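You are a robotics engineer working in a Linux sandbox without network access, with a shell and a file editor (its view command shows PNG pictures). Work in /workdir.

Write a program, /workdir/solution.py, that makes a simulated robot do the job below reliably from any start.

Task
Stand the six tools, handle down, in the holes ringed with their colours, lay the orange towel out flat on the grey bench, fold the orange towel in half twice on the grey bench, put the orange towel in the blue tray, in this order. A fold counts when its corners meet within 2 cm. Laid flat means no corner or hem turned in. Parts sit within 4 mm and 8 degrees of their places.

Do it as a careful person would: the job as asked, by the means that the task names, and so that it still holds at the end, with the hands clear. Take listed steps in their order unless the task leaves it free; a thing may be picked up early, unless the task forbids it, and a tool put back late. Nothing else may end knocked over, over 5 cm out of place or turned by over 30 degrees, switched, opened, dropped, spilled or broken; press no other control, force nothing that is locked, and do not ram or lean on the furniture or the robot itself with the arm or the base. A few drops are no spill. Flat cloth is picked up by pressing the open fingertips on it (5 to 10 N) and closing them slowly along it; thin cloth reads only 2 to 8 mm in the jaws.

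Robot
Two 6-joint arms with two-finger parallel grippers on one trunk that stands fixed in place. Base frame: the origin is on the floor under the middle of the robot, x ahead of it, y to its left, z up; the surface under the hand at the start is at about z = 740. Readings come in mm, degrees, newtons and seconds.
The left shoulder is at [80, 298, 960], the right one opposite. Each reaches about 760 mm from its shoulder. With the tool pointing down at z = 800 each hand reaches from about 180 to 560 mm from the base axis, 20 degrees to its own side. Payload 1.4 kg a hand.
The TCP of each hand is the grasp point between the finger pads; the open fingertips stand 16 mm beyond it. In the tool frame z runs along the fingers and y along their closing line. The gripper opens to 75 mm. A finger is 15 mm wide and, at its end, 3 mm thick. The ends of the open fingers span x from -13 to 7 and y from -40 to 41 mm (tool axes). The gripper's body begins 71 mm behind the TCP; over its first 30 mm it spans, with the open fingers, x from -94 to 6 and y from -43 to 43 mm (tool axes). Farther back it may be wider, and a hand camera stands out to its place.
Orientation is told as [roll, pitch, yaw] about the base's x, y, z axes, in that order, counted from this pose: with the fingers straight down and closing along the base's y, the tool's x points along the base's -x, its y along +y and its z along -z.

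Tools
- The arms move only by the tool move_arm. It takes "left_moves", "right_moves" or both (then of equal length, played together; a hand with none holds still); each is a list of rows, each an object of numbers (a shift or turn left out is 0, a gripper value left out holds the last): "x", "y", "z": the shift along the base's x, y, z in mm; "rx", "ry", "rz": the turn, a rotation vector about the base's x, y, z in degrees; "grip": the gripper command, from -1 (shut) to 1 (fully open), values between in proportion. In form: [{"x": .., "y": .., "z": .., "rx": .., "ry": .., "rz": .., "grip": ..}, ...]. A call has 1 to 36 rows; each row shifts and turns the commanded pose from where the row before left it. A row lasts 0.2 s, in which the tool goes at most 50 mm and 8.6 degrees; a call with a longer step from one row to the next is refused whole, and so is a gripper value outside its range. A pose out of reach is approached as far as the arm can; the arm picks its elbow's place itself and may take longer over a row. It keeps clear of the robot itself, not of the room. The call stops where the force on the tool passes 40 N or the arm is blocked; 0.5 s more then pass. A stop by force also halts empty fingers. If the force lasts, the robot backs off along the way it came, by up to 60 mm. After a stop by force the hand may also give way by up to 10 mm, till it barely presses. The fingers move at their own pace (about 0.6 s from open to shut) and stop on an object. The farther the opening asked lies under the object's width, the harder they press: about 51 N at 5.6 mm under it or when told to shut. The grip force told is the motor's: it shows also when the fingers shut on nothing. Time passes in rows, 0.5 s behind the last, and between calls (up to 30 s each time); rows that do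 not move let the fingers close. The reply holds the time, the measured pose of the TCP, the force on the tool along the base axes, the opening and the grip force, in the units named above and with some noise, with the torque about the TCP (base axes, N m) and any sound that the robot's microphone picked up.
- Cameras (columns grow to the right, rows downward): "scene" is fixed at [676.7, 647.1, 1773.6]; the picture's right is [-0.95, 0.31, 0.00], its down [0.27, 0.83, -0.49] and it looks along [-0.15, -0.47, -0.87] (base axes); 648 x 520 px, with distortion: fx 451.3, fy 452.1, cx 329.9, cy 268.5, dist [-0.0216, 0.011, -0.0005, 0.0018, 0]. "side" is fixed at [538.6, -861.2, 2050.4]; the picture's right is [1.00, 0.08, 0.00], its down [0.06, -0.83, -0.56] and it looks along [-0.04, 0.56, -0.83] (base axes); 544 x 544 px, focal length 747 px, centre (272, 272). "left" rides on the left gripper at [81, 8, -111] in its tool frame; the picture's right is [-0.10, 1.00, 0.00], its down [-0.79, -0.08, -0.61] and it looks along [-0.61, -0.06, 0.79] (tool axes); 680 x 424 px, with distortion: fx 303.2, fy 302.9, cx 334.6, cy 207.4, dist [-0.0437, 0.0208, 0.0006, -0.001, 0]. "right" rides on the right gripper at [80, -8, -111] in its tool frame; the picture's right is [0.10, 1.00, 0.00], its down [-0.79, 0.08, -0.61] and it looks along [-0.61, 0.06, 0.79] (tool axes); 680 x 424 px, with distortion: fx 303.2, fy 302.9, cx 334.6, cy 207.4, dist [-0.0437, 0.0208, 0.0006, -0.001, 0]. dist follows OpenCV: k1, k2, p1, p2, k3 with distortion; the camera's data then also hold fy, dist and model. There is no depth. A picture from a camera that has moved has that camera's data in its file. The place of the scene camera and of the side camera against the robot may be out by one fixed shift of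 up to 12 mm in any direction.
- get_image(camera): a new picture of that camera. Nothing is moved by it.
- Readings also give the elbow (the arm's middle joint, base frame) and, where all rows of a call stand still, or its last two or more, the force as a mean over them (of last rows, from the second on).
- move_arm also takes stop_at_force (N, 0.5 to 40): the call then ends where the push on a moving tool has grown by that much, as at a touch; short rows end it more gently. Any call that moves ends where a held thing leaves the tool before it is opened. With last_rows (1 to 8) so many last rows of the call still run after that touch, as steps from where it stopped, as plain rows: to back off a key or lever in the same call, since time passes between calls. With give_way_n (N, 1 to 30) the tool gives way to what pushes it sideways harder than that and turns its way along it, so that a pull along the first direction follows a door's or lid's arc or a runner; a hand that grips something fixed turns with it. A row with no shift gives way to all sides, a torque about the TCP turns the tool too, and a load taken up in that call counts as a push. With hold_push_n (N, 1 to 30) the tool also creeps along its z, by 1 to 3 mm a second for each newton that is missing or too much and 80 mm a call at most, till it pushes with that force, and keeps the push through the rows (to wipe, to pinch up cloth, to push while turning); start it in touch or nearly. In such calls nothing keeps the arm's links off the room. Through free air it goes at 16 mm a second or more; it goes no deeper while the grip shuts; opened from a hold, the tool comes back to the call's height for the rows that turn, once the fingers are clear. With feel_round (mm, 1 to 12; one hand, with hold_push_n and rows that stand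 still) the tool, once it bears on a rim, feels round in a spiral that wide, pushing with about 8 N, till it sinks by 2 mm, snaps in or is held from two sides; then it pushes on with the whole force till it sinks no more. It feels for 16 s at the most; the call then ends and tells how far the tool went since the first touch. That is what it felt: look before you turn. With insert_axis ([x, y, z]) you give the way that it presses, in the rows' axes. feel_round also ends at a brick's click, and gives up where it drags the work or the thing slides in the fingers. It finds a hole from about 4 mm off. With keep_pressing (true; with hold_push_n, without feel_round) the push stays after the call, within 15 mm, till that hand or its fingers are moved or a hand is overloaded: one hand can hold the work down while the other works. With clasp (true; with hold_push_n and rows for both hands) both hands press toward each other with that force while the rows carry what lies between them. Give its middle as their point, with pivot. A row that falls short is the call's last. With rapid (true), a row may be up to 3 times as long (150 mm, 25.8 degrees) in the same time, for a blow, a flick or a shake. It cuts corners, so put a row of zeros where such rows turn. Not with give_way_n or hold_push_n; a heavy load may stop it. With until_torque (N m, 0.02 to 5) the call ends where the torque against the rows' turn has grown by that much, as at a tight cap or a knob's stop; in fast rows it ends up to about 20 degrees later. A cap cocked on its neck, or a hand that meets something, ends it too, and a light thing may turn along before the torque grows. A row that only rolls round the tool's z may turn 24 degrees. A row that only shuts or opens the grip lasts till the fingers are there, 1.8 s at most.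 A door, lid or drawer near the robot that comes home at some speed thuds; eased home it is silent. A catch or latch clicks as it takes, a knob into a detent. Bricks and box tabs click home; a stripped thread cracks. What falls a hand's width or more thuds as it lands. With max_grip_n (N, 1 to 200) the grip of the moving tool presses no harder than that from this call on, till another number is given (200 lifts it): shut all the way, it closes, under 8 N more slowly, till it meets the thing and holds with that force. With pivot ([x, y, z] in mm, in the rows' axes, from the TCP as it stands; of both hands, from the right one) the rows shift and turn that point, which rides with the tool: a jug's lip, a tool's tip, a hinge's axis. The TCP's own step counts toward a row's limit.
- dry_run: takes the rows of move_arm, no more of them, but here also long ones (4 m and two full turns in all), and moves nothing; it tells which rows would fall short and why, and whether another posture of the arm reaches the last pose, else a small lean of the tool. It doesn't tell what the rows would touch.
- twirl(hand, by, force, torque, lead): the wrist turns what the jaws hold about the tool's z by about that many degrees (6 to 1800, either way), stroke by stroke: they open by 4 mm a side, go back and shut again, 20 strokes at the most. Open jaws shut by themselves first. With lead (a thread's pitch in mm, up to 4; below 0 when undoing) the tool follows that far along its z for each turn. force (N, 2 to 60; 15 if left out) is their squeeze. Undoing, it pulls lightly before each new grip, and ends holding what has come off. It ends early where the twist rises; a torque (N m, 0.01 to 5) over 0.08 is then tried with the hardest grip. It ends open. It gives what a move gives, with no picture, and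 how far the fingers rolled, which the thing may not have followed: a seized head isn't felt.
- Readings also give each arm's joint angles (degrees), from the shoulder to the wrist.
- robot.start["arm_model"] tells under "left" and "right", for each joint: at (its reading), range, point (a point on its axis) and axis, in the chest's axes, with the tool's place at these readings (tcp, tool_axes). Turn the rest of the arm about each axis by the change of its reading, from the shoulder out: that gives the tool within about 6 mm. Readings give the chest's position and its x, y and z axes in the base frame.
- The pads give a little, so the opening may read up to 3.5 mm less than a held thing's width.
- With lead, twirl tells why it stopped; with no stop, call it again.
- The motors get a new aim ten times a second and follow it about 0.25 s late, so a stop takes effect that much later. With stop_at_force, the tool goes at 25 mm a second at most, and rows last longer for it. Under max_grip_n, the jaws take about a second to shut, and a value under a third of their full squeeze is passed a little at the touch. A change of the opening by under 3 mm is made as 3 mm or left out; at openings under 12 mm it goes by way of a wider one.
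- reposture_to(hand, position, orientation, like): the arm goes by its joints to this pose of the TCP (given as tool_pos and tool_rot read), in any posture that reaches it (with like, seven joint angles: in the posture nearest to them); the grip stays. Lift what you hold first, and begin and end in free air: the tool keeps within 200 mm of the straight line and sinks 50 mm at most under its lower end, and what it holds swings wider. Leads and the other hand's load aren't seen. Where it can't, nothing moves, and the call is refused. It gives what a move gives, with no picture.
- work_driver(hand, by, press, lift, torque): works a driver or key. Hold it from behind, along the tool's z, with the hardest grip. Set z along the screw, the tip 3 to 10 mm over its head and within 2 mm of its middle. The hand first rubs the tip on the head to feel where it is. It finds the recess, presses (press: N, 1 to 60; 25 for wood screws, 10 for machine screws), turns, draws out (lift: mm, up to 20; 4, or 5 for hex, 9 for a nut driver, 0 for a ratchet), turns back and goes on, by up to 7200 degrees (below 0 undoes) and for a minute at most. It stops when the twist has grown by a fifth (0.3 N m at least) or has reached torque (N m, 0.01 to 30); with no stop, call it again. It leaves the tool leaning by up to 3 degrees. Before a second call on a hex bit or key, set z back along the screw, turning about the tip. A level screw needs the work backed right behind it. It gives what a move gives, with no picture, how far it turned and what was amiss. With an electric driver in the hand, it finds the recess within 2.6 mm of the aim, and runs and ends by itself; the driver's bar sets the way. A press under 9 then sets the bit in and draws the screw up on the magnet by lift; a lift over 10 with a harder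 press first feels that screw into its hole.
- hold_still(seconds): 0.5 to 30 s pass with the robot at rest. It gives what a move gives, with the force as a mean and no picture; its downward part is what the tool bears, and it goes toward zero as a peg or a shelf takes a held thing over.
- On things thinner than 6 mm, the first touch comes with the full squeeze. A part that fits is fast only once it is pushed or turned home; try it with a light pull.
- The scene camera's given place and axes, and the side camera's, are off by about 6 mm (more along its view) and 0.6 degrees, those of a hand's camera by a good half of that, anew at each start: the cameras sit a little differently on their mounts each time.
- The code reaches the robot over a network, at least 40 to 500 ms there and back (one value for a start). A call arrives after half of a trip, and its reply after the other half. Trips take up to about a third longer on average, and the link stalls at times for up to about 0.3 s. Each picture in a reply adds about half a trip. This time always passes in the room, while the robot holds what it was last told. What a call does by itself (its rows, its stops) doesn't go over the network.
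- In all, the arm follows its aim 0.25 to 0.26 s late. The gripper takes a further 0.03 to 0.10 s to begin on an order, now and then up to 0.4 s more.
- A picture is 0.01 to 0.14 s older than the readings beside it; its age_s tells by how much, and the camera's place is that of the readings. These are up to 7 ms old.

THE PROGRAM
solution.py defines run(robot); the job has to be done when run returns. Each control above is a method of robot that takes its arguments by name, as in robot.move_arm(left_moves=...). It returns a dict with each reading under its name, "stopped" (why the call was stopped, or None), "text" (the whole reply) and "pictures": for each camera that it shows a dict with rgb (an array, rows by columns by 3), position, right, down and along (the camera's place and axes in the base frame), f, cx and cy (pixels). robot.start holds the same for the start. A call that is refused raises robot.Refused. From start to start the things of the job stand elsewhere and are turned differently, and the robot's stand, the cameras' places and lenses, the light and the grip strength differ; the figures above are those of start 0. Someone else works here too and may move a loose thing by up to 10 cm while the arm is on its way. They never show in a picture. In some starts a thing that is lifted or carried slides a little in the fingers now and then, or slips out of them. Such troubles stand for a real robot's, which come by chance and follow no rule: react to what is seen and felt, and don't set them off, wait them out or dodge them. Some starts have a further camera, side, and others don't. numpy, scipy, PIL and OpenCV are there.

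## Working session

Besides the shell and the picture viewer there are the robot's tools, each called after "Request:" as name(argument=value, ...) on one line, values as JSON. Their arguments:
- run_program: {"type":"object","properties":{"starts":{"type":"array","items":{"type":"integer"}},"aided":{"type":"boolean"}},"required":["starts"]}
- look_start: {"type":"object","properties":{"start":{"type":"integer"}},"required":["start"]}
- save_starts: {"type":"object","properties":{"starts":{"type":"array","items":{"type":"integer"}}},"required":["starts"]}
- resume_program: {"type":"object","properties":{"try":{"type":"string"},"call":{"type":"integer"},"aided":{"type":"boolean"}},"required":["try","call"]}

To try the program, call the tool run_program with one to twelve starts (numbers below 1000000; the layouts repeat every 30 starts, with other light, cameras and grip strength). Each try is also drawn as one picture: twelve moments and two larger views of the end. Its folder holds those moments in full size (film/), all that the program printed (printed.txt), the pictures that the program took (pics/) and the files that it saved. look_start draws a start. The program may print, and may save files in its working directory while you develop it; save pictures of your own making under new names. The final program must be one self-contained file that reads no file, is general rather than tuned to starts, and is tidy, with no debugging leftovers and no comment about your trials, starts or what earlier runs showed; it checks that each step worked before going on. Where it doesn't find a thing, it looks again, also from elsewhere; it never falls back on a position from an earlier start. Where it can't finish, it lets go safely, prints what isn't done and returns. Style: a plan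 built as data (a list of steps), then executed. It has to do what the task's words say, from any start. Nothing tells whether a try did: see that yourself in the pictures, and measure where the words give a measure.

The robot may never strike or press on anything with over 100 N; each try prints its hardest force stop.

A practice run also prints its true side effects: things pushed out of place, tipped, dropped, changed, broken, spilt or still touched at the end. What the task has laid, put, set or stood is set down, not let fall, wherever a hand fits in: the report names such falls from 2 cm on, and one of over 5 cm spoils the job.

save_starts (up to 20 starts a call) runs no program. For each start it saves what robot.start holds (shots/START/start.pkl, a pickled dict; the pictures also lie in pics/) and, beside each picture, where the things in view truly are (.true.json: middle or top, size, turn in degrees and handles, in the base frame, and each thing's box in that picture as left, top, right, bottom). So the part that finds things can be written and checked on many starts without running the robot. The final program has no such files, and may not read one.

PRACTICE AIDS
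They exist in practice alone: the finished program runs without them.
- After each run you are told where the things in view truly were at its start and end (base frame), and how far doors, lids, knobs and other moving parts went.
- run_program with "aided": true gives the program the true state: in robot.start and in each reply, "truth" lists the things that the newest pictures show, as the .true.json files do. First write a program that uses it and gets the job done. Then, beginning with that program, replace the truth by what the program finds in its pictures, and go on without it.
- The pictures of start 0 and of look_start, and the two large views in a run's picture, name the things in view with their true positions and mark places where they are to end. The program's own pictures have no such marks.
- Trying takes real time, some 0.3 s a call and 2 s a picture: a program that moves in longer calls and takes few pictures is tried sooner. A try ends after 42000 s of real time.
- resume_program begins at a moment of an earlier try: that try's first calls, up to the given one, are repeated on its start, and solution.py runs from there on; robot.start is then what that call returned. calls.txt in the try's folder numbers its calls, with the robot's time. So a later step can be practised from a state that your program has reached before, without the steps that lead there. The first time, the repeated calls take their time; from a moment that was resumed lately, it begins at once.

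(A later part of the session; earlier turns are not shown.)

```bash
cd /workdir; find runs -name 'd[0-9][0-9][0-9]_*.pkl' -not -path 'runs/085_*' -delete; find runs -name 'cp_*.pkl' -not -path 'runs/085_*' -delete; du -sh runs; cp -r dev/src/. dev/src_089/; cd dev; cat src/20_views.py src/50_survey.py
```

```text
1.3G	runs


# ---------------------------------------------------------------- pictures

def camera_pose(picture):
    u, _, v = np.linalg.svd(np.column_stack([picture['right'], picture['down'], picture['along']]))
    return np.array(picture['position'], float), u @ v


def sample(image, uv):
    """Image values at pixel places; whole numbers are the pixels' corners."""
    uv = np.clip(uv, -1e4, 1e4).astype(np.float32) - 0.5
    return cv2.remap(image, uv[..., 0], uv[..., 1], cv2.INTER_LINEAR)


class View:
    """A picture, with the best known pose of its camera."""

    def __init__(self, name, picture, pose):
        self.name, self.rgb, self.pose = name, picture['rgb'], pose
        self.focal = np.array([picture['f'], picture.get('fy', picture['f'])])
        self.centre = np.array([picture['cx'], picture['cy']])
        self.dist = np.array(picture.get('dist', np.zeros(5)), float)
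        self.lab = cv2.cvtColor(self.rgb.astype(np.float32) / 255, cv2.COLOR_RGB2Lab)
        self.free = np.ones(self.rgb.shape[:2], np.float32)

    def project(self, points, pose=None):
        C, R = pose or self.pose
        local = (np.asarray(points, float) - C) @ R
        depth = np.maximum(local[..., 2], 1e-3)
        x, y = local[..., 0] / depth, local[..., 1] / depth
        k1, k2, p1, p2, k3 = self.dist
        r2 = np.minimum(x * x + y * y, 4)
        s = 1 + r2 * (k1 + r2 * (k2 + r2 * k3))
        bent = np.stack([x * s + 2 * p1 * x * y + p2 * (r2 + 2 * x * x), y * s + p1 * (r2 + 2 * y * y) + 2 * p2 * x * y], -1)
        return bent * self.focal + self.centre

    def rays(self, uv):
        uv = np.asarray(uv, float)
        xy = cv2.undistortPoints(((uv - self.centre) / self.focal).reshape(-1, 1, 2), np.eye(3), self.dist).reshape(uv.shape)
        return unit(np.concatenate([xy, np.ones_like(xy[..., :1])], -1)) @ self.pose[1].T

    def on_level(self, uv, z):
        d = self.rays(uv)
        return self.pose[0] + d * (z - self.pose[0][2]) / np.minimum(d[..., 2:], -1e-3)

    def covered_by(self, parts):
        """The pixels in which these convex parts show."""
        mask = np.zeros(self.free.shape, np.uint8)
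        for part in parts:
            if ((part - self.pose[0]) @ self.pose[1][:, 2]).min() > 5:
                cv2.fillConvexPoly(mask, cv2.convexHull(np.round(np.clip(self.project(part), -4000, 4000)).astype(np.int32)), 1)
        return mask > 0

    def hide(self, parts):
        """Marks what lies behind these convex parts as not to be read."""
        self.free[self.covered_by(parts)] = 0

    def sees(self, points, pose=None):
        return sample(self.free, self.project(points, pose)[None])[0] > 0.99

    def edges(self, points, tangents, reach, pose=None, signs=None):
        """Seeks the picture's edge across each model edge; signs give the expected Lab step along the normal."""
        uv = self.project(points, pose)
        tangent = unit(self.project(points + 0.5 * tangents, pose) - uv)
        normal = tangent[:, ::-1] * [1, -1]
        s = np.arange(-reach - 2, reach + 2.01, 0.5)
        lines = uv[:, None] + s[:, None] * normal[:, None]
        profile = sum(sample(self.lab, lines + k * tangent[:, None]) for k in (-1, 0, 1)) / 3
        slope = 2 * gaussian_filter1d(profile, 1.4, axis=1, order=1)
        strength = length(slope * [0.6, 1, 1]) if signs is None else np.einsum('nsc,nc->ns', slope, signs)
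        usable = sample(self.free, lines) > 0.99
        usable[:, 3:-3] &= usable[:, :-6] & usable[:, 6:]
        peaks = (strength[:, 1:-1] >= strength[:, :-2]) & (strength[:, 1:-1] >= strength[:, 2:]) & usable[:, 1:-1]
        merit = np.where(peaks, strength[:, 1:-1] * np.exp(-0.5 * (s[1:-1] / reach) ** 2), 0)[:, 3:-3]
        i, k = np.arange(len(uv)), merit.argmax(1) + 4
        a, b, c = strength[i, k - 1], strength[i, k], strength[i, k + 1]
        shift = s[k] + 0.25 * (a - c) / np.minimum(a - 2 * b + c, -1e-6)
        found = (merit.max(1) > 0) & (b > 1.5) & usable[:, len(s) // 2]
        return uv + shift[:, None] * normal, normal, found


class Plan:
    """A level grid of square cells on which pictures are laid out as seen from above."""

    def __init__(self, low, high, cell):
        self.low, self.cell = np.array(low[:2], float), cell
        self.shape = tuple(np.ceil((np.array(high[:2]) - self.low) / cell).astype(int) + 1)
        self.xy = self.low + cell * np.stack(np.indices(self.shape), -1)

    def lay(self, view, image, z):
        return sample(image, view.project(np.dstack([self.xy, np.full(self.shape, z)])))

    def index(self, points):
        return (np.asarray(points, float)[..., :2] - self.low) / self.cell

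    def read(self, grid, points):
        ij = self.index(points)
        return sample(grid.astype(np.float32), ij[..., ::-1].reshape(-1, ij.shape[-2] if ij.ndim > 1 else 1, 2) + 0.5).reshape(ij.shape[:-1])

    def fill(self, polygon):
        grid = np.zeros(self.shape, np.uint8)
        cv2.fillPoly(grid, [np.round(self.index(polygon)[:, ::-1] * 16).astype(np.int32)], 1, shift=4)
        return grid > 0


# Hue, its tolerance, and the least saturation of each colour.
HUES = {'red': (2, 10, 0.45), 'yellow': (47, 8, 0.62), 'green': (135, 40, 0.3), 'blue': (212, 22, 0.35),
        'purple': (275, 32, 0.28), 'orange': (20, 11, 0.5)}


def colour_mask(view, colour):
    hsv = cv2.cvtColor(cv2.GaussianBlur(view.rgb, (0, 0), 0.7).astype(np.float32) / 255, cv2.COLOR_RGB2HSV)
    if colour == 'black':
        dark = (hsv[..., 2] < 0.42 * np.percentile(hsv[..., 2], 70)) & (hsv[..., 1] * hsv[..., 2] < 0.09)
        blackness = cv2.GaussianBlur(view.lab @ np.float32(CONTRAST['black']), (0, 0), 0.7)
        sheen = (cv2.morphologyEx(blackness, cv2.MORPH_TOPHAT, np.ones((31, 31))) > 9) & (hsv[..., 1] < 0.33)
        return (dark | sheen) * view.free
    hue, tolerance, saturation = HUES[colour]
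    return ((abs(wrap(hsv[..., 0] - hue)) < tolerance) & (hsv[..., 1] > saturation) & (hsv[..., 2] > 0.1)) * view.free


# ---------------------------------------------------------------- what stands on the bench

PLATFORM = (0, 0, 828), (168, 435, 35)  # middle and half size of the slab that the arms stand on
TRAY_HALF, TRAY_WALL, TRAY_TOP, TRAY_FLOOR = np.array([150.0, 120.0]), 6.0, 30.0, 4.0


def box_gap(points, centre, half):
    outside = abs(points - centre) - half
    return length(np.maximum(outside, 0)) + np.minimum(outside.max(-1), 0)


def tool_gap(points, handle):
    end, axis = handle
    s = np.clip((points - end) @ axis, 0, TOOL_LENGTH)
    return length(points - end - np.outer(s, axis)) - np.where(s > HANDLE_LENGTH + 15, HEAD_RADIUS, HANDLE_RADIUS)


def level_pose(xy, yaw):
    return at_height(xy, BENCH), rz(yaw)


class Fixture:
    """A rigid thing with a frame of its own, which pictures of its edges keep up to date."""
    middle = np.zeros(3)

    def __init__(self, pose):
        self.pose = pose

    @property
    def yaw(self):
        return heading(self.pose[1][:, 0])

    def to_base(self, points):
        return self.pose[0] + np.asarray(points, float) @ self.pose[1].T

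    def to_local(self, points):
        return (np.asarray(points, float) - self.pose[0]) @ self.pose[1]

    def placed(self, pose):
        return chain(self.pose, pose)

    def anchor(self, view, guesses=()):
        """The thing's frame as the view shows it, or None; it is sought where it was and at the guessed frames."""
        trials = [(self.pose, 3.0, 0.5, (6, 4, 3, 2)), (self.pose, 4.0, 0.5, (16, 10, 6, 4, 3, 2))]
        trials += [(guess, 12.0, 1.5, (12, 8, 5, 3, 2)) for guess in guesses]
        best = (None, None, 0, 0.0)
        for frame, shift, twist, reaches in trials:
            fit = fit_camera(view, chain(undo(frame), view.pose), np.repeat([shift, twist], 3), self.edges, reaches)
            best = max(best, fit, key=lambda f: f[2])
            if best[3] > 0.85:
                break
        pose, _, agree, share = best
        frame = chain(view.pose, undo(pose)) if agree >= 22 and share > 0.5 else None
        LOG('   anchor', type(self).__name__, view.name, agree, share, frame and frame[0] + frame[1] @ self.middle - self.to_base(self.middle))
        if frame and agree >= 50:
            R = rz(heading(frame[1][:, 0]))
            self.pose = frame[0] + (frame[1] - R) @ self.middle, R
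        return frame


class Board(Fixture):
    """The board: which tool belongs in which notch, and where the tools lie that do not stand yet."""

    def __init__(self, pose, notches):
        super().__init__(pose)
        self.notches = notches
        self.lying = {colour: self.in_notch(colour) for colour in COLOURS}

    def in_notch(self, colour):
        return np.array([NOTCH_X[self.notches[colour]], HANDLE_END_Y, NOTCH_Z]), np.array([0.0, -1.0, 0.0])

    def edges(self, eye):
        return board_edges(eye, self.lying)

    def gap(self, points, but=None):
        points = self.to_local(points)
        return np.min([box_gap(points, (0, 0, 0), (*BOARD_HALF, BOARD_TOP)), box_gap(points, (STAND_X, 0, 0), (*STAND_HALF, STAND_TOP))]
                      + [box_gap(points, (-40, y, 0), (130, 4, RAIL_TOP)) for y in RAIL_Y]
                      + [tool_gap(points, handle) for colour, handle in self.lying.items() if colour != but], axis=0)


class Stand(Fixture):
    """The stand, in the frame that the board has while the stand is at its place on it."""
    middle = np.array([STAND_X, 0.0, STAND_TOP])

    def __init__(self, pose, rings):
        super().__init__(pose)
        self.rings, self.filled = rings, set()

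    def hole(self, colour):
        return hole_place(self.rings[colour])

    def in_hole(self, colour):
        return self.hole(colour) - HOLE_DEPTH * UP, UP

    def edges(self, eye):
        return stand_edges(eye, self.rings)

    def gap(self, points):
        points = self.to_local(points)
        return np.min([box_gap(points, (STAND_X, 0, 0), (*STAND_HALF, STAND_TOP))] + [tool_gap(points, self.in_hole(c)) for c in self.filled], axis=0)


class Tray(Fixture):
    """The tray, in a frame on the bench under its middle, x along its length; its place is x, y and heading."""

    def __init__(self, place):
        super().__init__(level_pose(place, place[2]))
        self.place, self.corners = np.array(place, float), rectangle(self.pose[0], place[2], TRAY_HALF)

    def is_near(self, other, distance, angle):
        return length(self.pose[0] - other.pose[0]) < distance and abs(wrap(self.yaw - other.yaw, 180)) < angle

    def gap(self, points):
        points = self.to_local(points)
        wall = abs(box_gap(points[:, :2], 0, TRAY_HALF - TRAY_WALL / 2)) - TRAY_WALL / 2
        return np.maximum(wall, points[:, 2] - TRAY_TOP)


class Scene:
    """The robot and all that is known about the bench."""

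    def __init__(self, robot):
        self.rig = Rig(robot)
        self.board = self.stand = self.tray = None
        self.workplace = np.array([260.0, 0.0])  # the middle of the flat towel's near hem
        self.tray_moved = np.zeros(3)  # the shift and turn that the robot has given the tray
        self.tray_booked = None  # the tray as it was last seen from afar; close views place it a little differently
        self.tray_touched = False  # whether the robot may have moved it since
        self.towel = None  # its corners, while it lies flat or folded
        self.pickups = 0  # how often it was taken up as a heap
        self.turns = 0  # how often it was slid round since it was folded
        self.open_side = None  # the heading in which its own corners lie, while it is folded
        self.gaps = {}  # how far apart these were last seen in each folded state
        self.trim = 0.0  # how much farther the second fold is laid, by what the earlier ones have shown
        self.just_folded = False  # whether the last fold is still as it was laid
        self.holds = {}  # for each hand with cloth, its axes while the cloth runs from it along the base's x

    def book_tray(self):
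        if self.tray_touched:
            self.tray_moved += self.tray.place - self.tray_booked.place
            self.tray_moved[2] = wrap(self.tray_moved[2], 180)
        self.tray_booked, self.tray_touched = self.tray, False

    @property
    def tray_home(self):
        """The tray as it would stand without the robot's doing."""
        return Tray(self.tray_booked.place - self.tray_moved)

    def gap(self, points, but=None):
        """How far each point is from the rigid things on the bench."""
        return np.min([self.board.gap(points, but)] + [thing.gap(points) for thing in (self.stand, self.tray) if thing and thing is not but], axis=0)

    def clearance(self, points, but=None):
        """The least distance of these points from the bench and the rigid things on it."""
        return min(points[:, 2].min() - BENCH, self.gap(points, but).min())

    def room(self, arm, pose, opening, other=None, but=None):
        """The least distance of an arm from the things, the robot and the other arm; the fingertips may touch the bench."""
        centres, radii = body_of(arm.side, pose, opening)
        gaps = np.minimum(self.gap(centres, but), box_gap(centres, *PLATFORM))
        behind_tips = (centres - pose[0]) @ pose[1][:, 2] < -20
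        room = min((gaps - radii).min(), centres[behind_tips, 2].min() - BENCH)
        if other is not None:
            others, sizes = body_of(-arm.side, other, 45)
            apart = cdist(centres, others) - radii[:, None] - sizes
            room = min(room, apart.min() - 6, apart[1:4].min() - 20, apart[:, 1:4].min() - 20)
        return room


# ---------------------------------------------------------------- finding the board and calibrating on it

def viewing_pose(arm, target, distance, yaw, roll=0.0):
    """A hand pose that shows the target in the free upper half of the picture, as nearly from above as the arm allows."""
    for lean in range(0, 70, 4):
        R = hand_axes(yaw, lean, roll)
        pose = target - distance * R @ unit([-0.43, 0, 0.9]) - R @ arm.mount()[0], R
        if arm.slack(pose) > 6 and pose[0][0] > 200 and pose[0][2] > BENCH + 120:
            return pose
    return None


def sight_board(view, board, stand):
    """The camera's pose against the untouched board from this picture alone, with its information matrix, or None."""
    marks = {c: np.array([end + s * axis for s in np.linspace(8, HANDLE_LENGTH - 8, 8)] + [stand.hole(c) + 10 * along(a) for a in range(0, 360, 60)])
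             for c, (end, axis) in board.lying.items() if c != 'black'}
    pose = align_colours(view, chain(undo(board.pose), view.pose), marks)
    for spread, reaches in (((10.0, 1.5), (8, 5, 3) if view.name in SIDES else (4, 3)), ((30.0, 4.0), (3, 2))):
        pose, information, agree, share = fit_camera(view, pose, np.repeat(spread, 3), lambda eye: np.hstack([board.edges(eye), stand.edges(eye)]), reaches)
    LOG('  sight', view.name, agree, share)
    return (pose, information) if agree > 70 and share > 0.7 else None


def calibrate(rig, place, sightings, fingertips):
    """Fits the board's place, the arms' errors and the fixed cameras to all sightings of the board at once."""
    names = list(rig.arms) + list(rig.fixed)
    spreads = [ARM_ERROR_SPREAD if name in rig.arms else np.repeat([6.0, 0.5], 3) for name in names]
    cuts = np.cumsum([3] + [len(s) for s in spreads])[:-1]
    floor = np.diag(np.repeat([0.7, 0.15], 3) ** 2)
    weights = [np.linalg.cholesky(np.linalg.inv(3 * np.linalg.inv(information) + floor)).T for _, _, information in sightings]

    def misfit(x):
        place, *errors = np.split(x, cuts)
        errors, trial = dict(zip(names, errors)), undo(level_pose(place, place[2]))
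        out = [x[3:] / np.concatenate(spreads)]
        for (view, seen, _), weight in zip(sightings, weights):
            e = errors[view.name]
            if view.name in rig.arms:
                arm = rig.arms[view.name]
                pose = chain(trial, arm.camera(forward(arm.side, arm.true_joints(*view.joints, e)), e))
            else:
                pose = chain(trial, nudged(view.pose, e))
            out.append(weight @ np.append(pose[0] - seen[0], turn_of(pose[1] @ seen[1].T)))
        for view, tips in fingertips:
            out.append((view.project(FINGERTIPS, rig.arms[view.name].mount(errors[view.name])) - tips).ravel() / 0.8)
        return np.concatenate(out)

    solved = least_squares(misfit, np.append(place, np.zeros(sum(map(len, spreads)))), loss='soft_l1', f_scale=2.0, max_nfev=25)
    misses = length(solved.fun[len(solved.x) - 3:][:6 * len(sightings)].reshape(-1, 6))
    if misses.max() > 8 and len(sightings) > 6:
        return calibrate(rig, place, [s for s, miss in zip(sightings, misses) if miss < misses.max()], fingertips)
    place, *errors = np.split(solved.x, cuts)
    return level_pose(place, place[2]), dict(zip(names, errors)), solved.fun


def rest_pose(arm):
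    """Raised at its own side, out of the cameras' and the other arm's way."""
    return np.array([260.0, 400.0 * arm.side, 1020.0]), hand_axes(25 * arm.side, 20)


def look_at(rig, arm, target, distance, swerve=0.0):
    """A picture of the target from above by this hand, or None if it is out of the arm's range."""
    poses = (viewing_pose(arm, target, distance, heading(target - arm_base(arm.side)) + swerve - more * arm.side) for more in (0, 45, 90, -45, -90))
    pose = next((pose for pose in poses if pose), None)
    if pose is None:
        return None
    rig.move({arm: [raised(arm.pose, max(pose[0][2] - arm.pose[0][2], 0)), (at_height(pose[0], max(pose[0][2], BENCH + 215)), pose[1])]}, straight=False, rest=4)
    return rig.look(arm.name)


def withdraw(rig):
    """Raises both hands and takes them to their rest."""
    rig.move({arm: [raised(arm.pose, max(BENCH + 215 - arm.pose[0][2], 0))] for arm in rig.arms.values()}, rest=0)
    rig.move({arm: [rest_pose(arm)] for arm in rig.arms.values()}, straight=False, rest=3)


# Looks at the board by each hand: the place along it, the distance, the hand's heading and its roll.
SURVEY_SHOTS = {'left': ((-20, 330, 0, 0), (20, 260, -45, 10), (60, 250, 30, -12), (-60, 260, 85, 0), (10, 250, 70, -25), (0, 280, 110, 15)),
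                'right': ((-20, 430, 55, 0), (30, 380, 25, 20), (0, 380, 95, -10), (-30, 420, 75, 15), (0, 400, 45, -15), (20, 330, 65, 5))}


def locate_board(rig):
    """The rough frame of the board, from the fixed cameras and, if need be, from several places of the left hand."""
    views = [rig.look(name) for name in list(rig.fixed) + ['left']]
    for xy in ((430, 280), (430, 80), (560, 400), None):
        place, yaw, score = max((search_board(view) for view in views), key=lambda found: found[2])
        if score > 0.45 or xy is None and score > 0.3:
            return level_pose(place, yaw), views
        views += [view for view in [xy and look_at(rig, rig.left, at_height(xy, BENCH), 400)] if view]
    raise Failure('the tool board is not in view')


def survey(scene):
    """Finds the board, reads its colours, looks at it from several sides with each hand, and calibrates."""
    rig = scene.rig
    rig.move({arm: [rest_pose(arm)] for arm in rig.arms.values()}, straight=False, openings=dict.fromkeys(rig.arms.values(), FULL_OPENING), rest=3)
    for attempt in range(3):
        frame, views = locate_board(rig)
        for arm in (rig.right, rig.left):
            for x, distance, yaw, roll in SURVEY_SHOTS[arm.name]:
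                pose = viewing_pose(arm, frame[0] + frame[1] @ [x, 0, NOTCH_Z], distance - 25 * attempt, yaw + 7 * attempt, roll)
                if pose is not None:
                    rig.move({arm: [pose]}, straight=False, rest=4)
                    views.append(rig.look(arm.name))
            if arm is rig.right:
                rig.move({arm: [rest_pose(arm)]}, straight=False)
        if learn_from(scene, views) or attempt == 2 and scene.board:
            return
        withdraw(rig)
    raise Failure('the tool board cannot be made out')


def learn_from(scene, views):
    """Reads the colours' order and calibrates; tells whether each hand saw the board often enough."""
    rig = scene.rig
    found = [(view, *search_board(view)) for view in views if view.name == 'left']
    place = np.median([(*xy, yaw) for _, xy, yaw, _ in found], axis=0)
    amounts = sum(score * (length(xy - place[:2]) < 25) * read_colours(view, xy, yaw) for view, xy, yaw, score in found)
    board, stand = Board(level_pose(place, place[2]), assign_colours(amounts[:, :6])), Stand(None, assign_colours(amounts[:, 6:]))
    sightings = [(view, *seen) for view in views for seen in [sight_board(view, board, stand)] if seen]
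    counts = [sum(view.name == name for view, _, _ in sightings) for name in SIDES]
    if counts[0] < 2:
        return False
    fingertips = []
    for arm in rig.arms.values():
        own = [view for view in views if view.name == arm.name]
        tips = find_fingertips(own) if len(own) > 3 else None
        if tips is not None and length(tips - own[0].project(FINGERTIPS, arm.given_mount)).max() < 30:
            fingertips.append((own[0], tips))
    board.pose, errors, fun = calibrate(rig, place, sightings, fingertips)
    stand.pose, scene.board, scene.stand = board.pose, board, stand
    for name, error in errors.items():
        if name in rig.arms:
            rig.arms[name].errors = error
        else:
            rig.fixed[name] = nudged(rig.fixed[name], error)
    LOG('survey', len(views), ''.join(v.name[0] for v, _, _ in sightings), len(fingertips), board.pose[0], board.yaw, 'cost', (fun ** 2).sum(), len(fun), errors)
    return min(counts) >= 3
```

```bash
cd /workdir/dev; cat src/60_tools.py src/65_reach.py
```

```text
# ---------------------------------------------------------------- standing the tools
# A handle is given as (end, axis): the middle of its free end, and the direction from there to the head.

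GRASP_LEAN, GRASP_OPENING, LET_GO_OPENING = 22.0, 34.0, 26.0
# A handle that meets the near rim slides in as the wrist yields, one on the far rim jams: so aim a little short.
HOLE_AIM = np.array([-0.6, 0.0, 0.0])


def handle_in(frame, handle):
    return frame[0] + frame[1] @ handle[0], frame[1] @ handle[1]


def handle_scores(views, colour, ends, axes, first=2.0):
    """For each of many handles, how well the views show its colour on it, from first on, and none around it: 1 at best."""
    s = np.arange(first, HANDLE_LENGTH - 1, 3.0)
    total = count = 0
    for view in views:
        mask = cv2.GaussianBlur(colour_mask(view, colour).astype(np.float32), (0, 0), 0.8)
        side = unit(np.cross(axes, ends - view.pose[0]))[:, None]

        def amount(image, stations, offsets):
            return sum(sample(image, view.project(ends[:, None] + stations[:, None] * axes[:, None] + o * side)).sum(1) for o in offsets) / len(offsets)

        shown = amount(view.free, s, (-3.5, 0, 3.5))
        beyond = np.array([-3.0, -6, -9, HANDLE_LENGTH + 4, HANDLE_LENGTH + 8])[0 if first < 5 else 3:]
        total = total + 1.5 * amount(mask, s, (-3.5, 0, 3.5)) - 0.5 * shown - amount(mask, s, (-10, 10)) - amount(mask, beyond, (0,))
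        count = count + shown
    return total / max(count.max(), 8)


def fit_handle(views, colour, handle, frame, spread, with_end=True):
    """Fits a handle to the edges in the views; spread tells its freedom in the frame's axes. Also tells the share of edges that agree."""
    middle = handle[0] + HANDLE_LENGTH / 2 * handle[1]

    def trial(x):
        axis = turn(frame @ x[3:]) @ handle[1]
        return middle + frame @ x[:3] - HANDLE_LENGTH / 2 * axis, axis

    def edges_in(view, x):
        outline = Outline()
        outline.handle(*trial(x), view.pose[0], colour, 20, with_end)
        return outline.arrays()

    x = np.zeros(6)
    for reach in (7, 4, 3, 2):
        matches = [match_edges(view, view.pose, edges_in(view, x), reach, reach > 2) for view in views]

        def misfit(y):
            across = np.concatenate([((view.project(edges_in(view, y)[0][found]) - uv) * normal).sum(1)
                                     for view, (uv, normal, found) in zip(views, matches)]) / max(reach / 5, 0.5)
            return np.concatenate([np.sign(across) * np.sqrt(np.log1p(across ** 2)), y / spread])

        solved = least_squares(misfit, x, method='lm', max_nfev=60)
        x = solved.x
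    in_view = sum(view.sees(edges_in(view, x)[0]).sum() for view in views)
    return trial(x), (abs(solved.fun[:-6]) < 1.3).sum() / max(in_view, 20)


def lying_handle(views, colour, middle, yaw):
    """The handle that lies near this middle and heading, from two views or more; or None."""
    rng = np.random.default_rng(0)
    mean, spread = np.array([*middle, yaw, 0.0]), np.array([9, 9, 12, 6, 7.0])
    for _ in range(6):
        x = mean + spread * rng.standard_normal((1200, 5))
        axes = np.column_stack([np.cos(np.radians(x[:, 3])), np.sin(np.radians(x[:, 3])), np.tan(np.radians(x[:, 4]))])
        axes = unit(axes)
        scores = handle_scores(views, colour, x[:, :3] - HANDLE_LENGTH / 2 * axes, axes)
        elite = x[np.argsort(scores)[-40:]]
        mean, spread = elite.mean(0), 1.3 * elite.std(0) + 0.2
    k = scores.argmax()
    middle, axis = x[k, :3], axes[k]

    def head_shows(way):
        line = middle + np.outer(np.arange(4.0, 32, 2) + HANDLE_LENGTH / 2, way)
        side = 17 * unit(np.cross(way, UP))
        shown = [sample(v.lab, v.project(np.array([line - side / 6, line, line + side / 6, line - side, line + side]))) for v in views]
        return np.mean([length(s[:3, None] - s[None, 3:]).min(1).mean() for s in shown])

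    axis = max((axis, -axis), key=head_shows)
    (end, axis), share = fit_handle(views, colour, (middle - HANDLE_LENGTH / 2 * axis, axis), np.eye(3), np.full(6, 3.0))
    LOG('  candidate', middle, yaw, scores[k], share, end, axis * 57.3)
    above_bench = min(end[2], end[2] + HANDLE_LENGTH * axis[2]) > BENCH - 4
    return (end, axis) if scores[k] > 0.45 and share > 0.55 and above_bench else None


def find_fixtures(scene):
    """Looks for the stand and the board anew; returns the views."""
    rig, board, stand = scene.rig, scene.board, scene.stand
    withdraw(rig)
    views = [rig.look(name) for name in rig.fixed]
    found = set()
    for fixture, shift, swerve in ((stand, 0, 20), (board, 0, -20), (stand, -90, 40), (stand, 90, -30)):
        if fixture not in found:
            view = look_at(rig, rig.left, fixture.to_base(fixture.middle + [0, shift, 0]), 360, swerve)
            if view:
                views.append(view)
                if stand.anchor(view, [level_pose(*search_stand(view, stand.rings))]):
                    found.add(stand)
                if board.anchor(view, [stand.pose, level_pose(*search_board(view)[:2])]):
                    found.add(board)
    if stand not in found:
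        raise Failure('the stand is not in view')
    return views


def likely_places(scene, colour, views):
    """Middles and headings at which a tool may lie: in its notch, where the views show its colour, and where further views do."""
    end, axis = handle_in(scene.board.pose, scene.board.in_notch(colour))
    yield end + HANDLE_LENGTH / 2 * axis, heading(axis)
    plan, marks = Plan((120, -200), (860, 560), 4.0), [[(s, 0, 0) for s in np.linspace(-48, 48, 13)]]
    for further in ((), ((350, 50), (600, 50), (350, 430), (600, 430))):
        views = views + [view for xy in further for view in [look_at(scene.rig, scene.rig.left, at_height(xy, BENCH), 400)] if view]
        layers = {z: standing_out(plan, views, [colour], z, 1.0) for z in (7, 19, 31, 43)}
        for _ in range(3):
            (_, xy, yaw), z = max(((best_match(plan, [layer], marks, range(0, 180, 8)), z) for z, layer in layers.items()), key=lambda b: b[0][0])
            yield at_height(xy, BENCH + z), yaw
            for layer in layers.values():
                layer[length(plan.xy - xy) < 40] = 0


def find_tool(scene, colour, views):
    """Finds a tool that is not where it was, by looking at the likely places from close by."""
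    rig, board = scene.rig, scene.board
    board.lying.pop(colour, None)
    for middle, yaw in likely_places(scene, colour, views):
        close = [view for swerve in (-40, 40) for view in [look_at(rig, rig.left, middle, 270, swerve)] if view]
        handle = len(close) == 2 and lying_handle(close, colour, middle, yaw)
        if handle:
            board.lying[colour] = handle_in(undo(board.pose), handle)
            return
    raise Failure('it is nowhere to be seen')


def platform_room(arm, pose):
    centres, radii = body_of(arm.side, pose, GRASP_OPENING)
    return (box_gap(centres, *PLATFORM) - radii).min()


def plan_grasp(scene, colour, handle, stations):
    """The hand's pose that takes this handle with most room and reach, with the camera toward the handle's end; or None."""
    end, axis = handle
    level = along(heading(axis))
    points = np.vstack([gripper_points(GRASP_OPENING), gripper_points(2 * HANDLE_RADIUS)])
    best = (-4.0, None)
    for roll in (0, -8, 8, -16, 16, -24, 24, -34, 34):
        tilt = swing_onto(level, axis) @ turn(roll * level)
        R = tilt @ hand_axes(heading(axis), -GRASP_LEAN)
        for station in stations:
            for height in (4, 7, 10, 12):
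                pose = end + station * axis + height * tilt @ UP, R
                reach = min(scene.rig.left.slack(raised(pose, up)) for up in (0, 60))
                if reach > 2:
                    room = scene.clearance(pose[0] + points @ R.T, but=colour)
                    merit = min(room, 3.5) + 0.2 * min(reach, 10) - 0.03 * abs(roll) - 0.3 * height + 0.06 * (station - stations[0])
                    if merit > best[0]:
                        centres, radii = body_of(scene.rig.left.side, pose, GRASP_OPENING)
                        merit += 0.3 * min((scene.stand.gap(centres[:9]) - radii[:9]).min() - 8, 0) + 0.4 * min(platform_room(scene.rig.left, pose) - 12, 0)
                        best = max(best, (merit, pose, room, reach, roll, station, height), key=lambda b: b[0])
    LOG('  grasp', best[0], *best[2:])
    return best[1]


def is_holding(arm):
    return 1.0 < arm.width < 22


def holds_tool(arm):
    return 7 < arm.width < 16


def take_tool(scene, colour):
    """Picks up a lying tool; returns its handle in the hand's frame."""
    rig, board, arm = scene.rig, scene.board, scene.rig.left
    end, axis = handle = handle_in(board.pose, board.lying[colour])
    grasp = (plan_grasp(scene, colour, handle, (50, 56, 62, 68))
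             or plan_grasp(scene, colour, (end + HANDLE_LENGTH * axis, -axis), (48, 54, 60)))
    if grasp is None:
        raise Failure('the hand cannot get at it')
    held = handle_in(undo(grasp), handle)
    hover = raised(grasp, 55)
    above = at_height(hover[0], max(hover[0][2] + 40, min(arm.pose[0][2], BENCH + 170))), hover[1]
    rig.move({arm: [above], rig.right: [rest_pose(rig.right)]}, straight=False, openings={arm: GRASP_OPENING}, rest=0)
    rig.move({arm: [hover]}, rest=3)
    view = rig.look('left')
    if abs(board.lying[colour][0] - board.in_notch(colour)[0]).max() < 8:
        handle = handle_in(board.anchor(view) or board.pose, board.lying[colour])
    seen, share = fit_handle([view], colour, handle, rz(heading(axis)), np.array([8, 3, 0.5, 0.3, 0.3, 2.0]))
    score = handle_scores([view], colour, seen[0][None], seen[1][None])[0]
    LOG('  lying', seen[0] - handle[0], seen[1] * 57.3, share, score)
    if share < 0.5 or score < 0.25:
        raise Failure('it has moved')
    R = swing_onto(axis, seen[1]) @ grasp[1]
    grasp = seen[0] - R @ held[0], R
    arrived = (rig.move({arm: [raised(grasp, 25)]}, speed=90, rest=2) and rig.settle({arm: raised(grasp, 25)}, 2.0, weights=(1, 1, 0.4)) < 8
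               and rig.move({arm: [grasp]}, speed=50, rest=2) and rig.settle({arm: grasp}, 1.3) < 3.5)
    LOG('  settled', arrived, arm.pose[0] - grasp[0])
    if arrived:
        rig.grip([arm], [24, 16, 0], rest=2)
    if not (arrived and holds_tool(arm)):
        rig.grip([arm], [GRASP_OPENING], rest=2)
        rig.move({arm: [raised(grasp, 55)]}, speed=60)
        raise Failure('the fingers do not get hold of it')
    end, axis = handle_in(undo(arm.pose), seen)
    del board.lying[colour]
    rig.move({arm: [raised(grasp, 25)]}, speed=60, rest=0)
    return end * [1, 0, 1], unit(axis * [1, 0, 1])


def lay_tool_back(scene, colour, held):
    """Lays the held tool into its notch and lets go."""
    rig, board, arm = scene.rig, scene.board, scene.rig.left
    end, axis = handle_in(board.pose, board.in_notch(colour))
    R = hand_axes(heading(axis) + (180 if held[1][0] > 0 else 0), -GRASP_LEAN)
    R = swing_onto(R @ held[1], axis) @ R
    goal = max(((end + 2 * UP - R @ held[0], R) for R in [turn(roll * axis) @ R for roll in (0, -12, 12, -24, 24)]),
               key=lambda pose: min(arm.slack(pose), platform_room(arm, pose), 8))
    rig.move({arm: [raised(arm.pose, max(BENCH + 150 - arm.pose[0][2], 0)), raised(goal, 110)]}, straight=False, rest=0)
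    for height in (25, 0):
        rig.move({arm: [raised(goal, height)]}, speed=70, rest=2)
        rig.settle({arm: raised(goal, height)}, 2.0, tries=2)
    rig.grip([arm], [18, GRASP_OPENING], rest=2)
    rig.move({arm: [raised(goal, 70)]})
    board.lying[colour] = board.in_notch(colour)


def watching_pose(scene, colour):
    """Where the right hand sees a hole from the side, past the tools that stand."""
    stand, arm = scene.stand, scene.rig.right
    target, R = stand.to_base(stand.hole(colour) + 20 * UP), hand_axes(stand.yaw + 58, 50)
    poses = [(target - distance * R @ unit([-0.43, 0, 0.9]) - R @ arm.mount()[0], R) for distance in range(300, 520, 20)]
    return next((pose for pose in poses if arm.slack(pose) > 5), rest_pose(arm))


def upright_pose(held, end):
    """The hand's pose, in the stand's frame, that holds the tool upright with its handle's end at this place."""
    R = hand_axes(0, 90 - GRASP_LEAN)
    R = swing_onto(R @ held[1], UP) @ R
    return end - R @ held[0], R


def measure_held(scene, colour, held):
    """Looks at the held tool with both hands; returns its handle in the hand's frame, and the stand's frame if the left hand saw it."""
    rig, stand, arm = scene.rig, scene.stand, scene.rig.left
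    views = [rig.look('right'), rig.look('left')]
    if not holds_tool(arm):
        raise Failure('it has slipped out of the fingers')
    DUMP('held', ([copy.deepcopy(v) for v in views], stand, held, colour, arm))
    aside = stand.anchor(views[0])
    if aside is None:
        raise Failure('the stand has moved')
    frame = stand.anchor(views[1])
    views[0].pose = chain(frame or aside, chain(undo(aside), views[0].pose))
    parts = [arm.pose[0] + part @ arm.pose[1].T for part in gripper_parts(arm.width + 2)]
    ring = stand.to_base([stand.hole(colour) + (RING_RADIUS + 1) * along(a) for a in range(0, 360, 30)])
    views[0].hide(parts + [ring])
    views[1].hide([np.vstack(parts[3:6] + parts[8:11]), ring])
    slips = np.array([(angle, slide) for angle in range(-30, 31, 2) for slide in range(-30, 31, 2)])
    ends, axes = np.array([handle_in((arm.pose[0], arm.pose[1] @ ry(a)), (held[0] + s * held[1], held[1])) for a, s in slips]).transpose(1, 0, 2)
    scores = handle_scores(views, colour, ends, axes) - 0.002 * abs(slips).sum(1)
    k = scores.argmax()
    seen, share = fit_handle(views, colour, (ends[k], axes[k]), arm.pose[1], np.array([3, 1.5, 3, 1.5, 4, 1.5]))
    found = handle_in(undo(arm.pose), seen)
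    over = handle_in(undo(frame or aside), seen)
    LOG('  measured', scores[k], share, found[0], found[1] * 57.3, 'over hole', over[0] - stand.hole(colour), over[1] * 57.3, frame is None)
    if scores[k] < 0.25:
        raise Failure('it does not sit in the fingers as it should')
    return found, frame


def aim_at_hole(scene, colour, held):
    """Looks and corrects until the handle's end is just over its hole."""
    rig, stand, arm = scene.rig, scene.stand, scene.rig.left
    aim = stand.hole(colour) + HOLE_AIM
    for attempt in range(7):
        held, seen = measure_held(scene, colour, held)
        frame = seen or stand.pose
        end, axis = handle_in(undo(frame), handle_in(arm.pose, held))
        miss = end - aim
        near = length(axis[:2]) < 0.04 and miss[2] < 12
        if seen and near and abs(miss[0]) < 1.8 + 0.1 * attempt and abs(miss[1]) < 1.0 + 0.1 * attempt:
            break
        goal = chain(frame, upright_pose(held, aim + 6 * UP))
        fine = near and length(miss[:2]) < 5
        if not fine:
            rig.move({arm: [raised(goal, max(miss[2] - 14, 0)), goal]}, speed=50, rest=2)
        rig.settle({arm: goal}, 0.7 if fine else 1.0, held[0], (1, 1, 0.4), swing=not fine)
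    return held, frame


def lower_into_hole(scene, colour, held, frame):
    """Lowers the handle to the bottom of the hole, as far as the hand has room; tells whether it went in."""
    rig, arm = scene.rig, scene.rig.left
    aim, above = scene.stand.hole(colour) + HOLE_AIM, arm.pose

    def miss():
        return handle_in(undo(frame), handle_in(arm.pose, held))[0] - aim

    def pose_at(ahead, depth):
        return above[0] + frame[1] @ [ahead - first[0], 0, -depth - first[2]], above[1]

    first = miss()
    for ahead, depth in ((0, 8), (-3, 9), (0, 13)):
        rig.move({arm: [pose_at(ahead, depth)]}, speed=25, rest=2)
        LOG('  down', depth, miss(), arm.force)
        if miss()[2] < -5.5:
            break
    else:
        rig.move({arm: [raised(above, 3)]}, speed=40, rest=2)
        return False
    points = gripper_points(LET_GO_OPENING) @ above[1].T
    deepest = next((d for d in np.arange(HOLE_DEPTH - 1, 18, -1) if scene.clearance(pose_at(0, d)[0] + points) > 2.5), 18)
    for depth in (17, deepest):
        rig.move({arm: [pose_at(0.4, depth)]}, speed=25, rest=2)
    LOG('  down', depth, miss(), arm.force)
    return miss()[2] < -12


def put_in_hole(scene, colour, held):
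    """Turns the held tool upright, sets it down in its hole, and backs away."""
    rig, stand, arm = scene.rig, scene.stand, scene.rig.left
    hole, watch = stand.hole(colour), watching_pose(scene, colour)
    rig.move({arm: [raised(arm.pose, max(BENCH + 115 - arm.pose[0][2], 0))] + [stand.placed(upright_pose(held, hole + way)) for way in ([-65, 0, 50], 25 * UP)],
              rig.right: [rig.right.pose, pose_between(rig.right.pose, watch, 0.6), watch]}, speed=120, rest=3)
    for _ in range(4):
        held, frame = aim_at_hole(scene, colour, held)
        if lower_into_hole(scene, colour, held, frame):
            break
    else:
        raise Failure('it does not go into its hole')
    rig.grip([arm], [17, LET_GO_OPENING], rest=2)
    (p, R), back = arm.pose, -along(stand.yaw)
    rig.move({arm: [(p + 35 * back + 16 * UP, R), (p + 70 * back + 70 * UP, R)]}, speed=70, rest=1)


def stands_in_hole(scene, colour, view):
    frame = scene.stand.anchor(view)
    if frame is None:
        return False
    end, axis = handle_in(frame, scene.stand.in_hole(colour))
    axes = unit(axis + [(x, y, 0) for x in (-0.03, 0, 0.03) for y in (-0.03, 0, 0.03)])
    score = handle_scores([view], colour, np.tile(end, (len(axes), 1)), axes, HOLE_DEPTH + 4).max()
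    LOG('  STANDS', colour, score, [(o['tilt'], o['foot_top_z'][0]) for n, o in _STATE['truth'].items() if n.startswith(colour + ' ') and 'tray' not in n])
    return score > 0.4


def stand_tool(scene, colour, trouble=None):
    """Stands one tool in its hole, looking for things anew whenever they are not as expected."""
    rig, arm = scene.rig, scene.rig.left
    held = None
    for attempt in range(6):
        try:
            if trouble:
                views = find_fixtures(scene)
                if held and not is_holding(arm):
                    held = None
                if held and (attempt >= 3 or not holds_tool(arm)):
                    held = lay_tool_back(scene, colour, held)
                if not held:
                    rig.move({arm: [rest_pose(arm)], rig.right: [watching_pose(scene, colour)]}, straight=False, openings={arm: FULL_OPENING}, rest=3)
                    if any(stands_in_hole(scene, colour, view) for view in [rig.look('right'), *views] if view.name in SIDES):
                        break
                    rig.move({rig.right: [rest_pose(rig.right)]}, straight=False)
                    find_tool(scene, colour, views)
            held = held or take_tool(scene, colour)
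            if held[1][0] > 0:
                held = lay_tool_back(scene, colour, held)
                held = take_tool(scene, colour)
            put_in_hole(scene, colour, held)
            held = None
            if stands_in_hole(scene, colour, rig.look('right')):
                break
            raise Failure('it does not stand in its hole')
        except TROUBLES as failure:
            trouble = failure
            LOG('TROUBLE', colour, failure, '' if isinstance(failure, Failure) else traceback.format_exc())
    else:
        if held and is_holding(arm):
            lay_tool_back(scene, colour, held)
        raise trouble
    scene.stand.filled.add(colour)


def check_tools(scene):
    """Looks whether all tools still stand, and sees to those that do not seem to."""
    rig, stand = scene.rig, scene.stand
    middle = min(COLOURS, key=lambda colour: abs(stand.hole(colour)[1]))
    travel(scene, {rig.left: rest_pose(rig.left), rig.right: watching_pose(scene, middle)})
    view = rig.look('right')
    for colour in [colour for colour in COLOURS if not stands_in_hole(scene, colour, view)]:
        stand.filled.discard(colour)
        stand_tool(scene, colour, Failure('it does not stand any more'))


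# ---------------------------------------------------------------- choosing poses and ways that are clear

ROOM_WANTED, SLACK_WANTED = 9.0, 7.0


def tips_at(point, R):
    """The pose in which the ends of the fingers are at this point, with their lowest corner at its height."""
    return point - 16 * R[:, 2] + 7 * abs(R[2, 0]) * UP, R


def tips_of(pose):
    return pose[0] - tips_at(np.zeros(3), pose[1])[0]


def yaw_of(R):
    """The heading that the hand has once it is set upright."""
    return wrap(heading((swing_onto(R[:, 2], -UP) @ R)[:, 1]) - 90)


def cheapest(scene, arm, options, opening, other, lifts=(0,), but=None):
    """The cost and pose of the best of the options (cost, pose); want of reach or room, at each of the lifts, adds to the cost."""
    best = (np.inf, None)
    for cost, pose in sorted(options, key=lambda option: option[0]):
        if cost >= best[0]:
            break
        cost += 10 * max(SLACK_WANTED - min(arm.slack(raised(pose, lift)) for lift in lifts), 0) ** 1.5 + 6 * max(abs(arm.joints_for(pose)[4]) - 55, 0)
        if cost < best[0]:
            cost += 6 * max(ROOM_WANTED - min(scene.room(arm, raised(pose, lift), opening, other, but) for lift in lifts), 0) ** 1.5
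            best = min(best, (cost, pose), key=lambda b: b[0])
    return best


def nearest_pose(scene, arm, point, R, opening, other=None, last=None, most_change=180):
    """The cost and pose with the fingertips at the point that is turned least from R, and from the last one, yet in reach and clear."""
    out, options = heading(point - arm_base(arm.side)), []
    for lean in range(-16, 90, 8):
        for roll in (0, -15, 15, -30, 30):
            tilt = turn(roll * along(out)) @ turn(-lean * along(out + 90))
            for swerve in range(-90, 91, 15):
                axes = tilt @ rz(swerve) @ R
                change = 0 if last is None else np.degrees(np.arccos(np.clip((np.trace(axes @ last.T) - 1) / 2, -1, 1)))
                options.append((abs(swerve) + 0.5 * abs(lean) + 0.8 * abs(roll) + 0.3 * change + 4 * max(change - most_change, 0), tips_at(point, axes)))
    return cheapest(scene, arm, options, opening, other)


def free_pose(scene, arm, *wish):
    cost, pose = nearest_pose(scene, arm, *wish)
    if cost > 400:
        raise Failure('the %s hand has no room or reach there' % arm.name)
    return pose


def find_way(scene, goals, openings):
    """The room to spare and the waypoints of a way that is high and wide enough to be clear."""
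    rig = scene.rig
    widths = {arm: max(arm.width, openings.get(arm, 0)) for arm in goals}
    best = (-np.inf, None)
    for height, apart in ((70, 0), (70, 50), (130, 0), (130, 60), (200, 0), (200, 100), (270, 0), (270, 140)):
        paths = {arm: [] for arm in goals}
        for arm, goal in goals.items():
            other = rig.other(arm)
            for pose, beside in ((arm.pose, other.pose), (goal, goals.get(other, other.pose))):
                tips = tips_of(pose)
                away = apart * along(heading(tips - tips_of(beside))) * (length(tips - tips_of(beside)) < 350)
                paths[arm].append(nearest_pose(scene, arm, at_height(tips + away, max(tips[2], BENCH + height)), pose[1], widths[arm])[1])
            paths[arm].append(goal)
        poses = {arm: [forward(arm.side, arm.true_joints(q)) for q in track] for arm, track in rig.tracks(paths, 160, straight=False).items()}
        rooms = [min(scene.room(arm, poses[arm][k], widths[arm], poses[rig.other(arm)][k] if len(goals) > 1 else rig.other(arm).pose) for arm in goals)
                 for k in range(len(next(iter(poses.values()))))]
        best = max(best, (min(rooms) - min(rooms[0], rooms[-1], 2 * ROOM_WANTED), paths), key=lambda b: b[0])
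        if best[0] > -3:
            break
    LOG('   travel', height, apart, best[0], min(rooms))
    return best


def travel(scene, goals, openings=None, rest=3):
    """Takes hands to their goals; if there is no clear way, empty hands first go to their rest, one after the other."""
    rig, openings = scene.rig, openings or {}
    spare, paths = find_way(scene, goals, openings)
    idle = [arm for arm in rig.arms.values() if not is_holding(arm)]
    while spare < -12 and idle:
        ways = {arm: find_way(scene, {arm: rest_pose(arm)}, {}) for arm in idle}
        arm = max(idle, key=lambda arm: ways[arm][0])
        idle.remove(arm)
        rig.move(ways[arm][1], straight=False, rest=2)
        spare, paths = find_way(scene, goals, openings)
    if spare < -25:
        raise Failure('there is no clear way for the arms')
    arrived = rig.move(paths, straight=False, openings=openings, rest=rest)
    if not arrived and 'held thing left' in rig.stopped:
        arrived = rig.move(find_way(scene, goals, openings)[1], straight=False, openings=openings, rest=rest)
    if not arrived or rest and any(length(arm.pose[0] - goal[0]) > 70 for arm, goal in goals.items()):
        raise Failure('an arm does not get through')


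def free_poses(scene, places, last, most_change=180):
    """Free poses for hands that are to be at their places at the same time; last gives both hands' poses before."""
    poses = dict(last)
    for checked in (False, True) if len(places) > 1 else (True,):
        for arm, place in places.items():
            poses[arm] = free_pose(scene, arm, *place, arm.width, poses[scene.rig.other(arm)] if checked else None, last[arm][1], most_change)
    return poses


def carry(scene, ways, speed=130.0, rest=1):
    """Takes the fingertips straight through points, each with the axes that the hand should have there."""
    rig = scene.rig
    last = {arm: arm.pose for arm in rig.arms.values()}
    ways = {arm: [(tips_of(arm.pose), arm.pose[1])] + way for arm, way in ways.items()}
    paths = {arm: [] for arm in ways}
    for k in range(1, len(next(iter(ways.values())))):
        steps = 1 + bool(speed) * int(max(max(length(way[k][0] - way[k - 1][0]) / 110, length(turn_of(way[k][1] @ way[k - 1][1].T)) / 40) for way in ways.values()))
        for share in np.arange(1, steps + 1) / steps:
            last = free_poses(scene, {arm: pose_between(way[k - 1], way[k], share) for arm, way in ways.items()}, last, 180 if speed else 17)
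            for arm in ways:
                paths[arm].append(last[arm])
    LOG('   carry', {arm.name[0]: ' '.join('%d/%d/%d/%d' % (yaw_of(p[1]), np.degrees(np.arccos(np.clip(-p[1][2, 2], -1, 1))), arm.slack(p), scene.room(arm, p, arm.width, paths[rig.other(arm)][k] if len(paths) > 1 else None)) for k, p in enumerate(path)) for arm, path in paths.items()})
    return rig.move(paths, speed, rest=rest)
```

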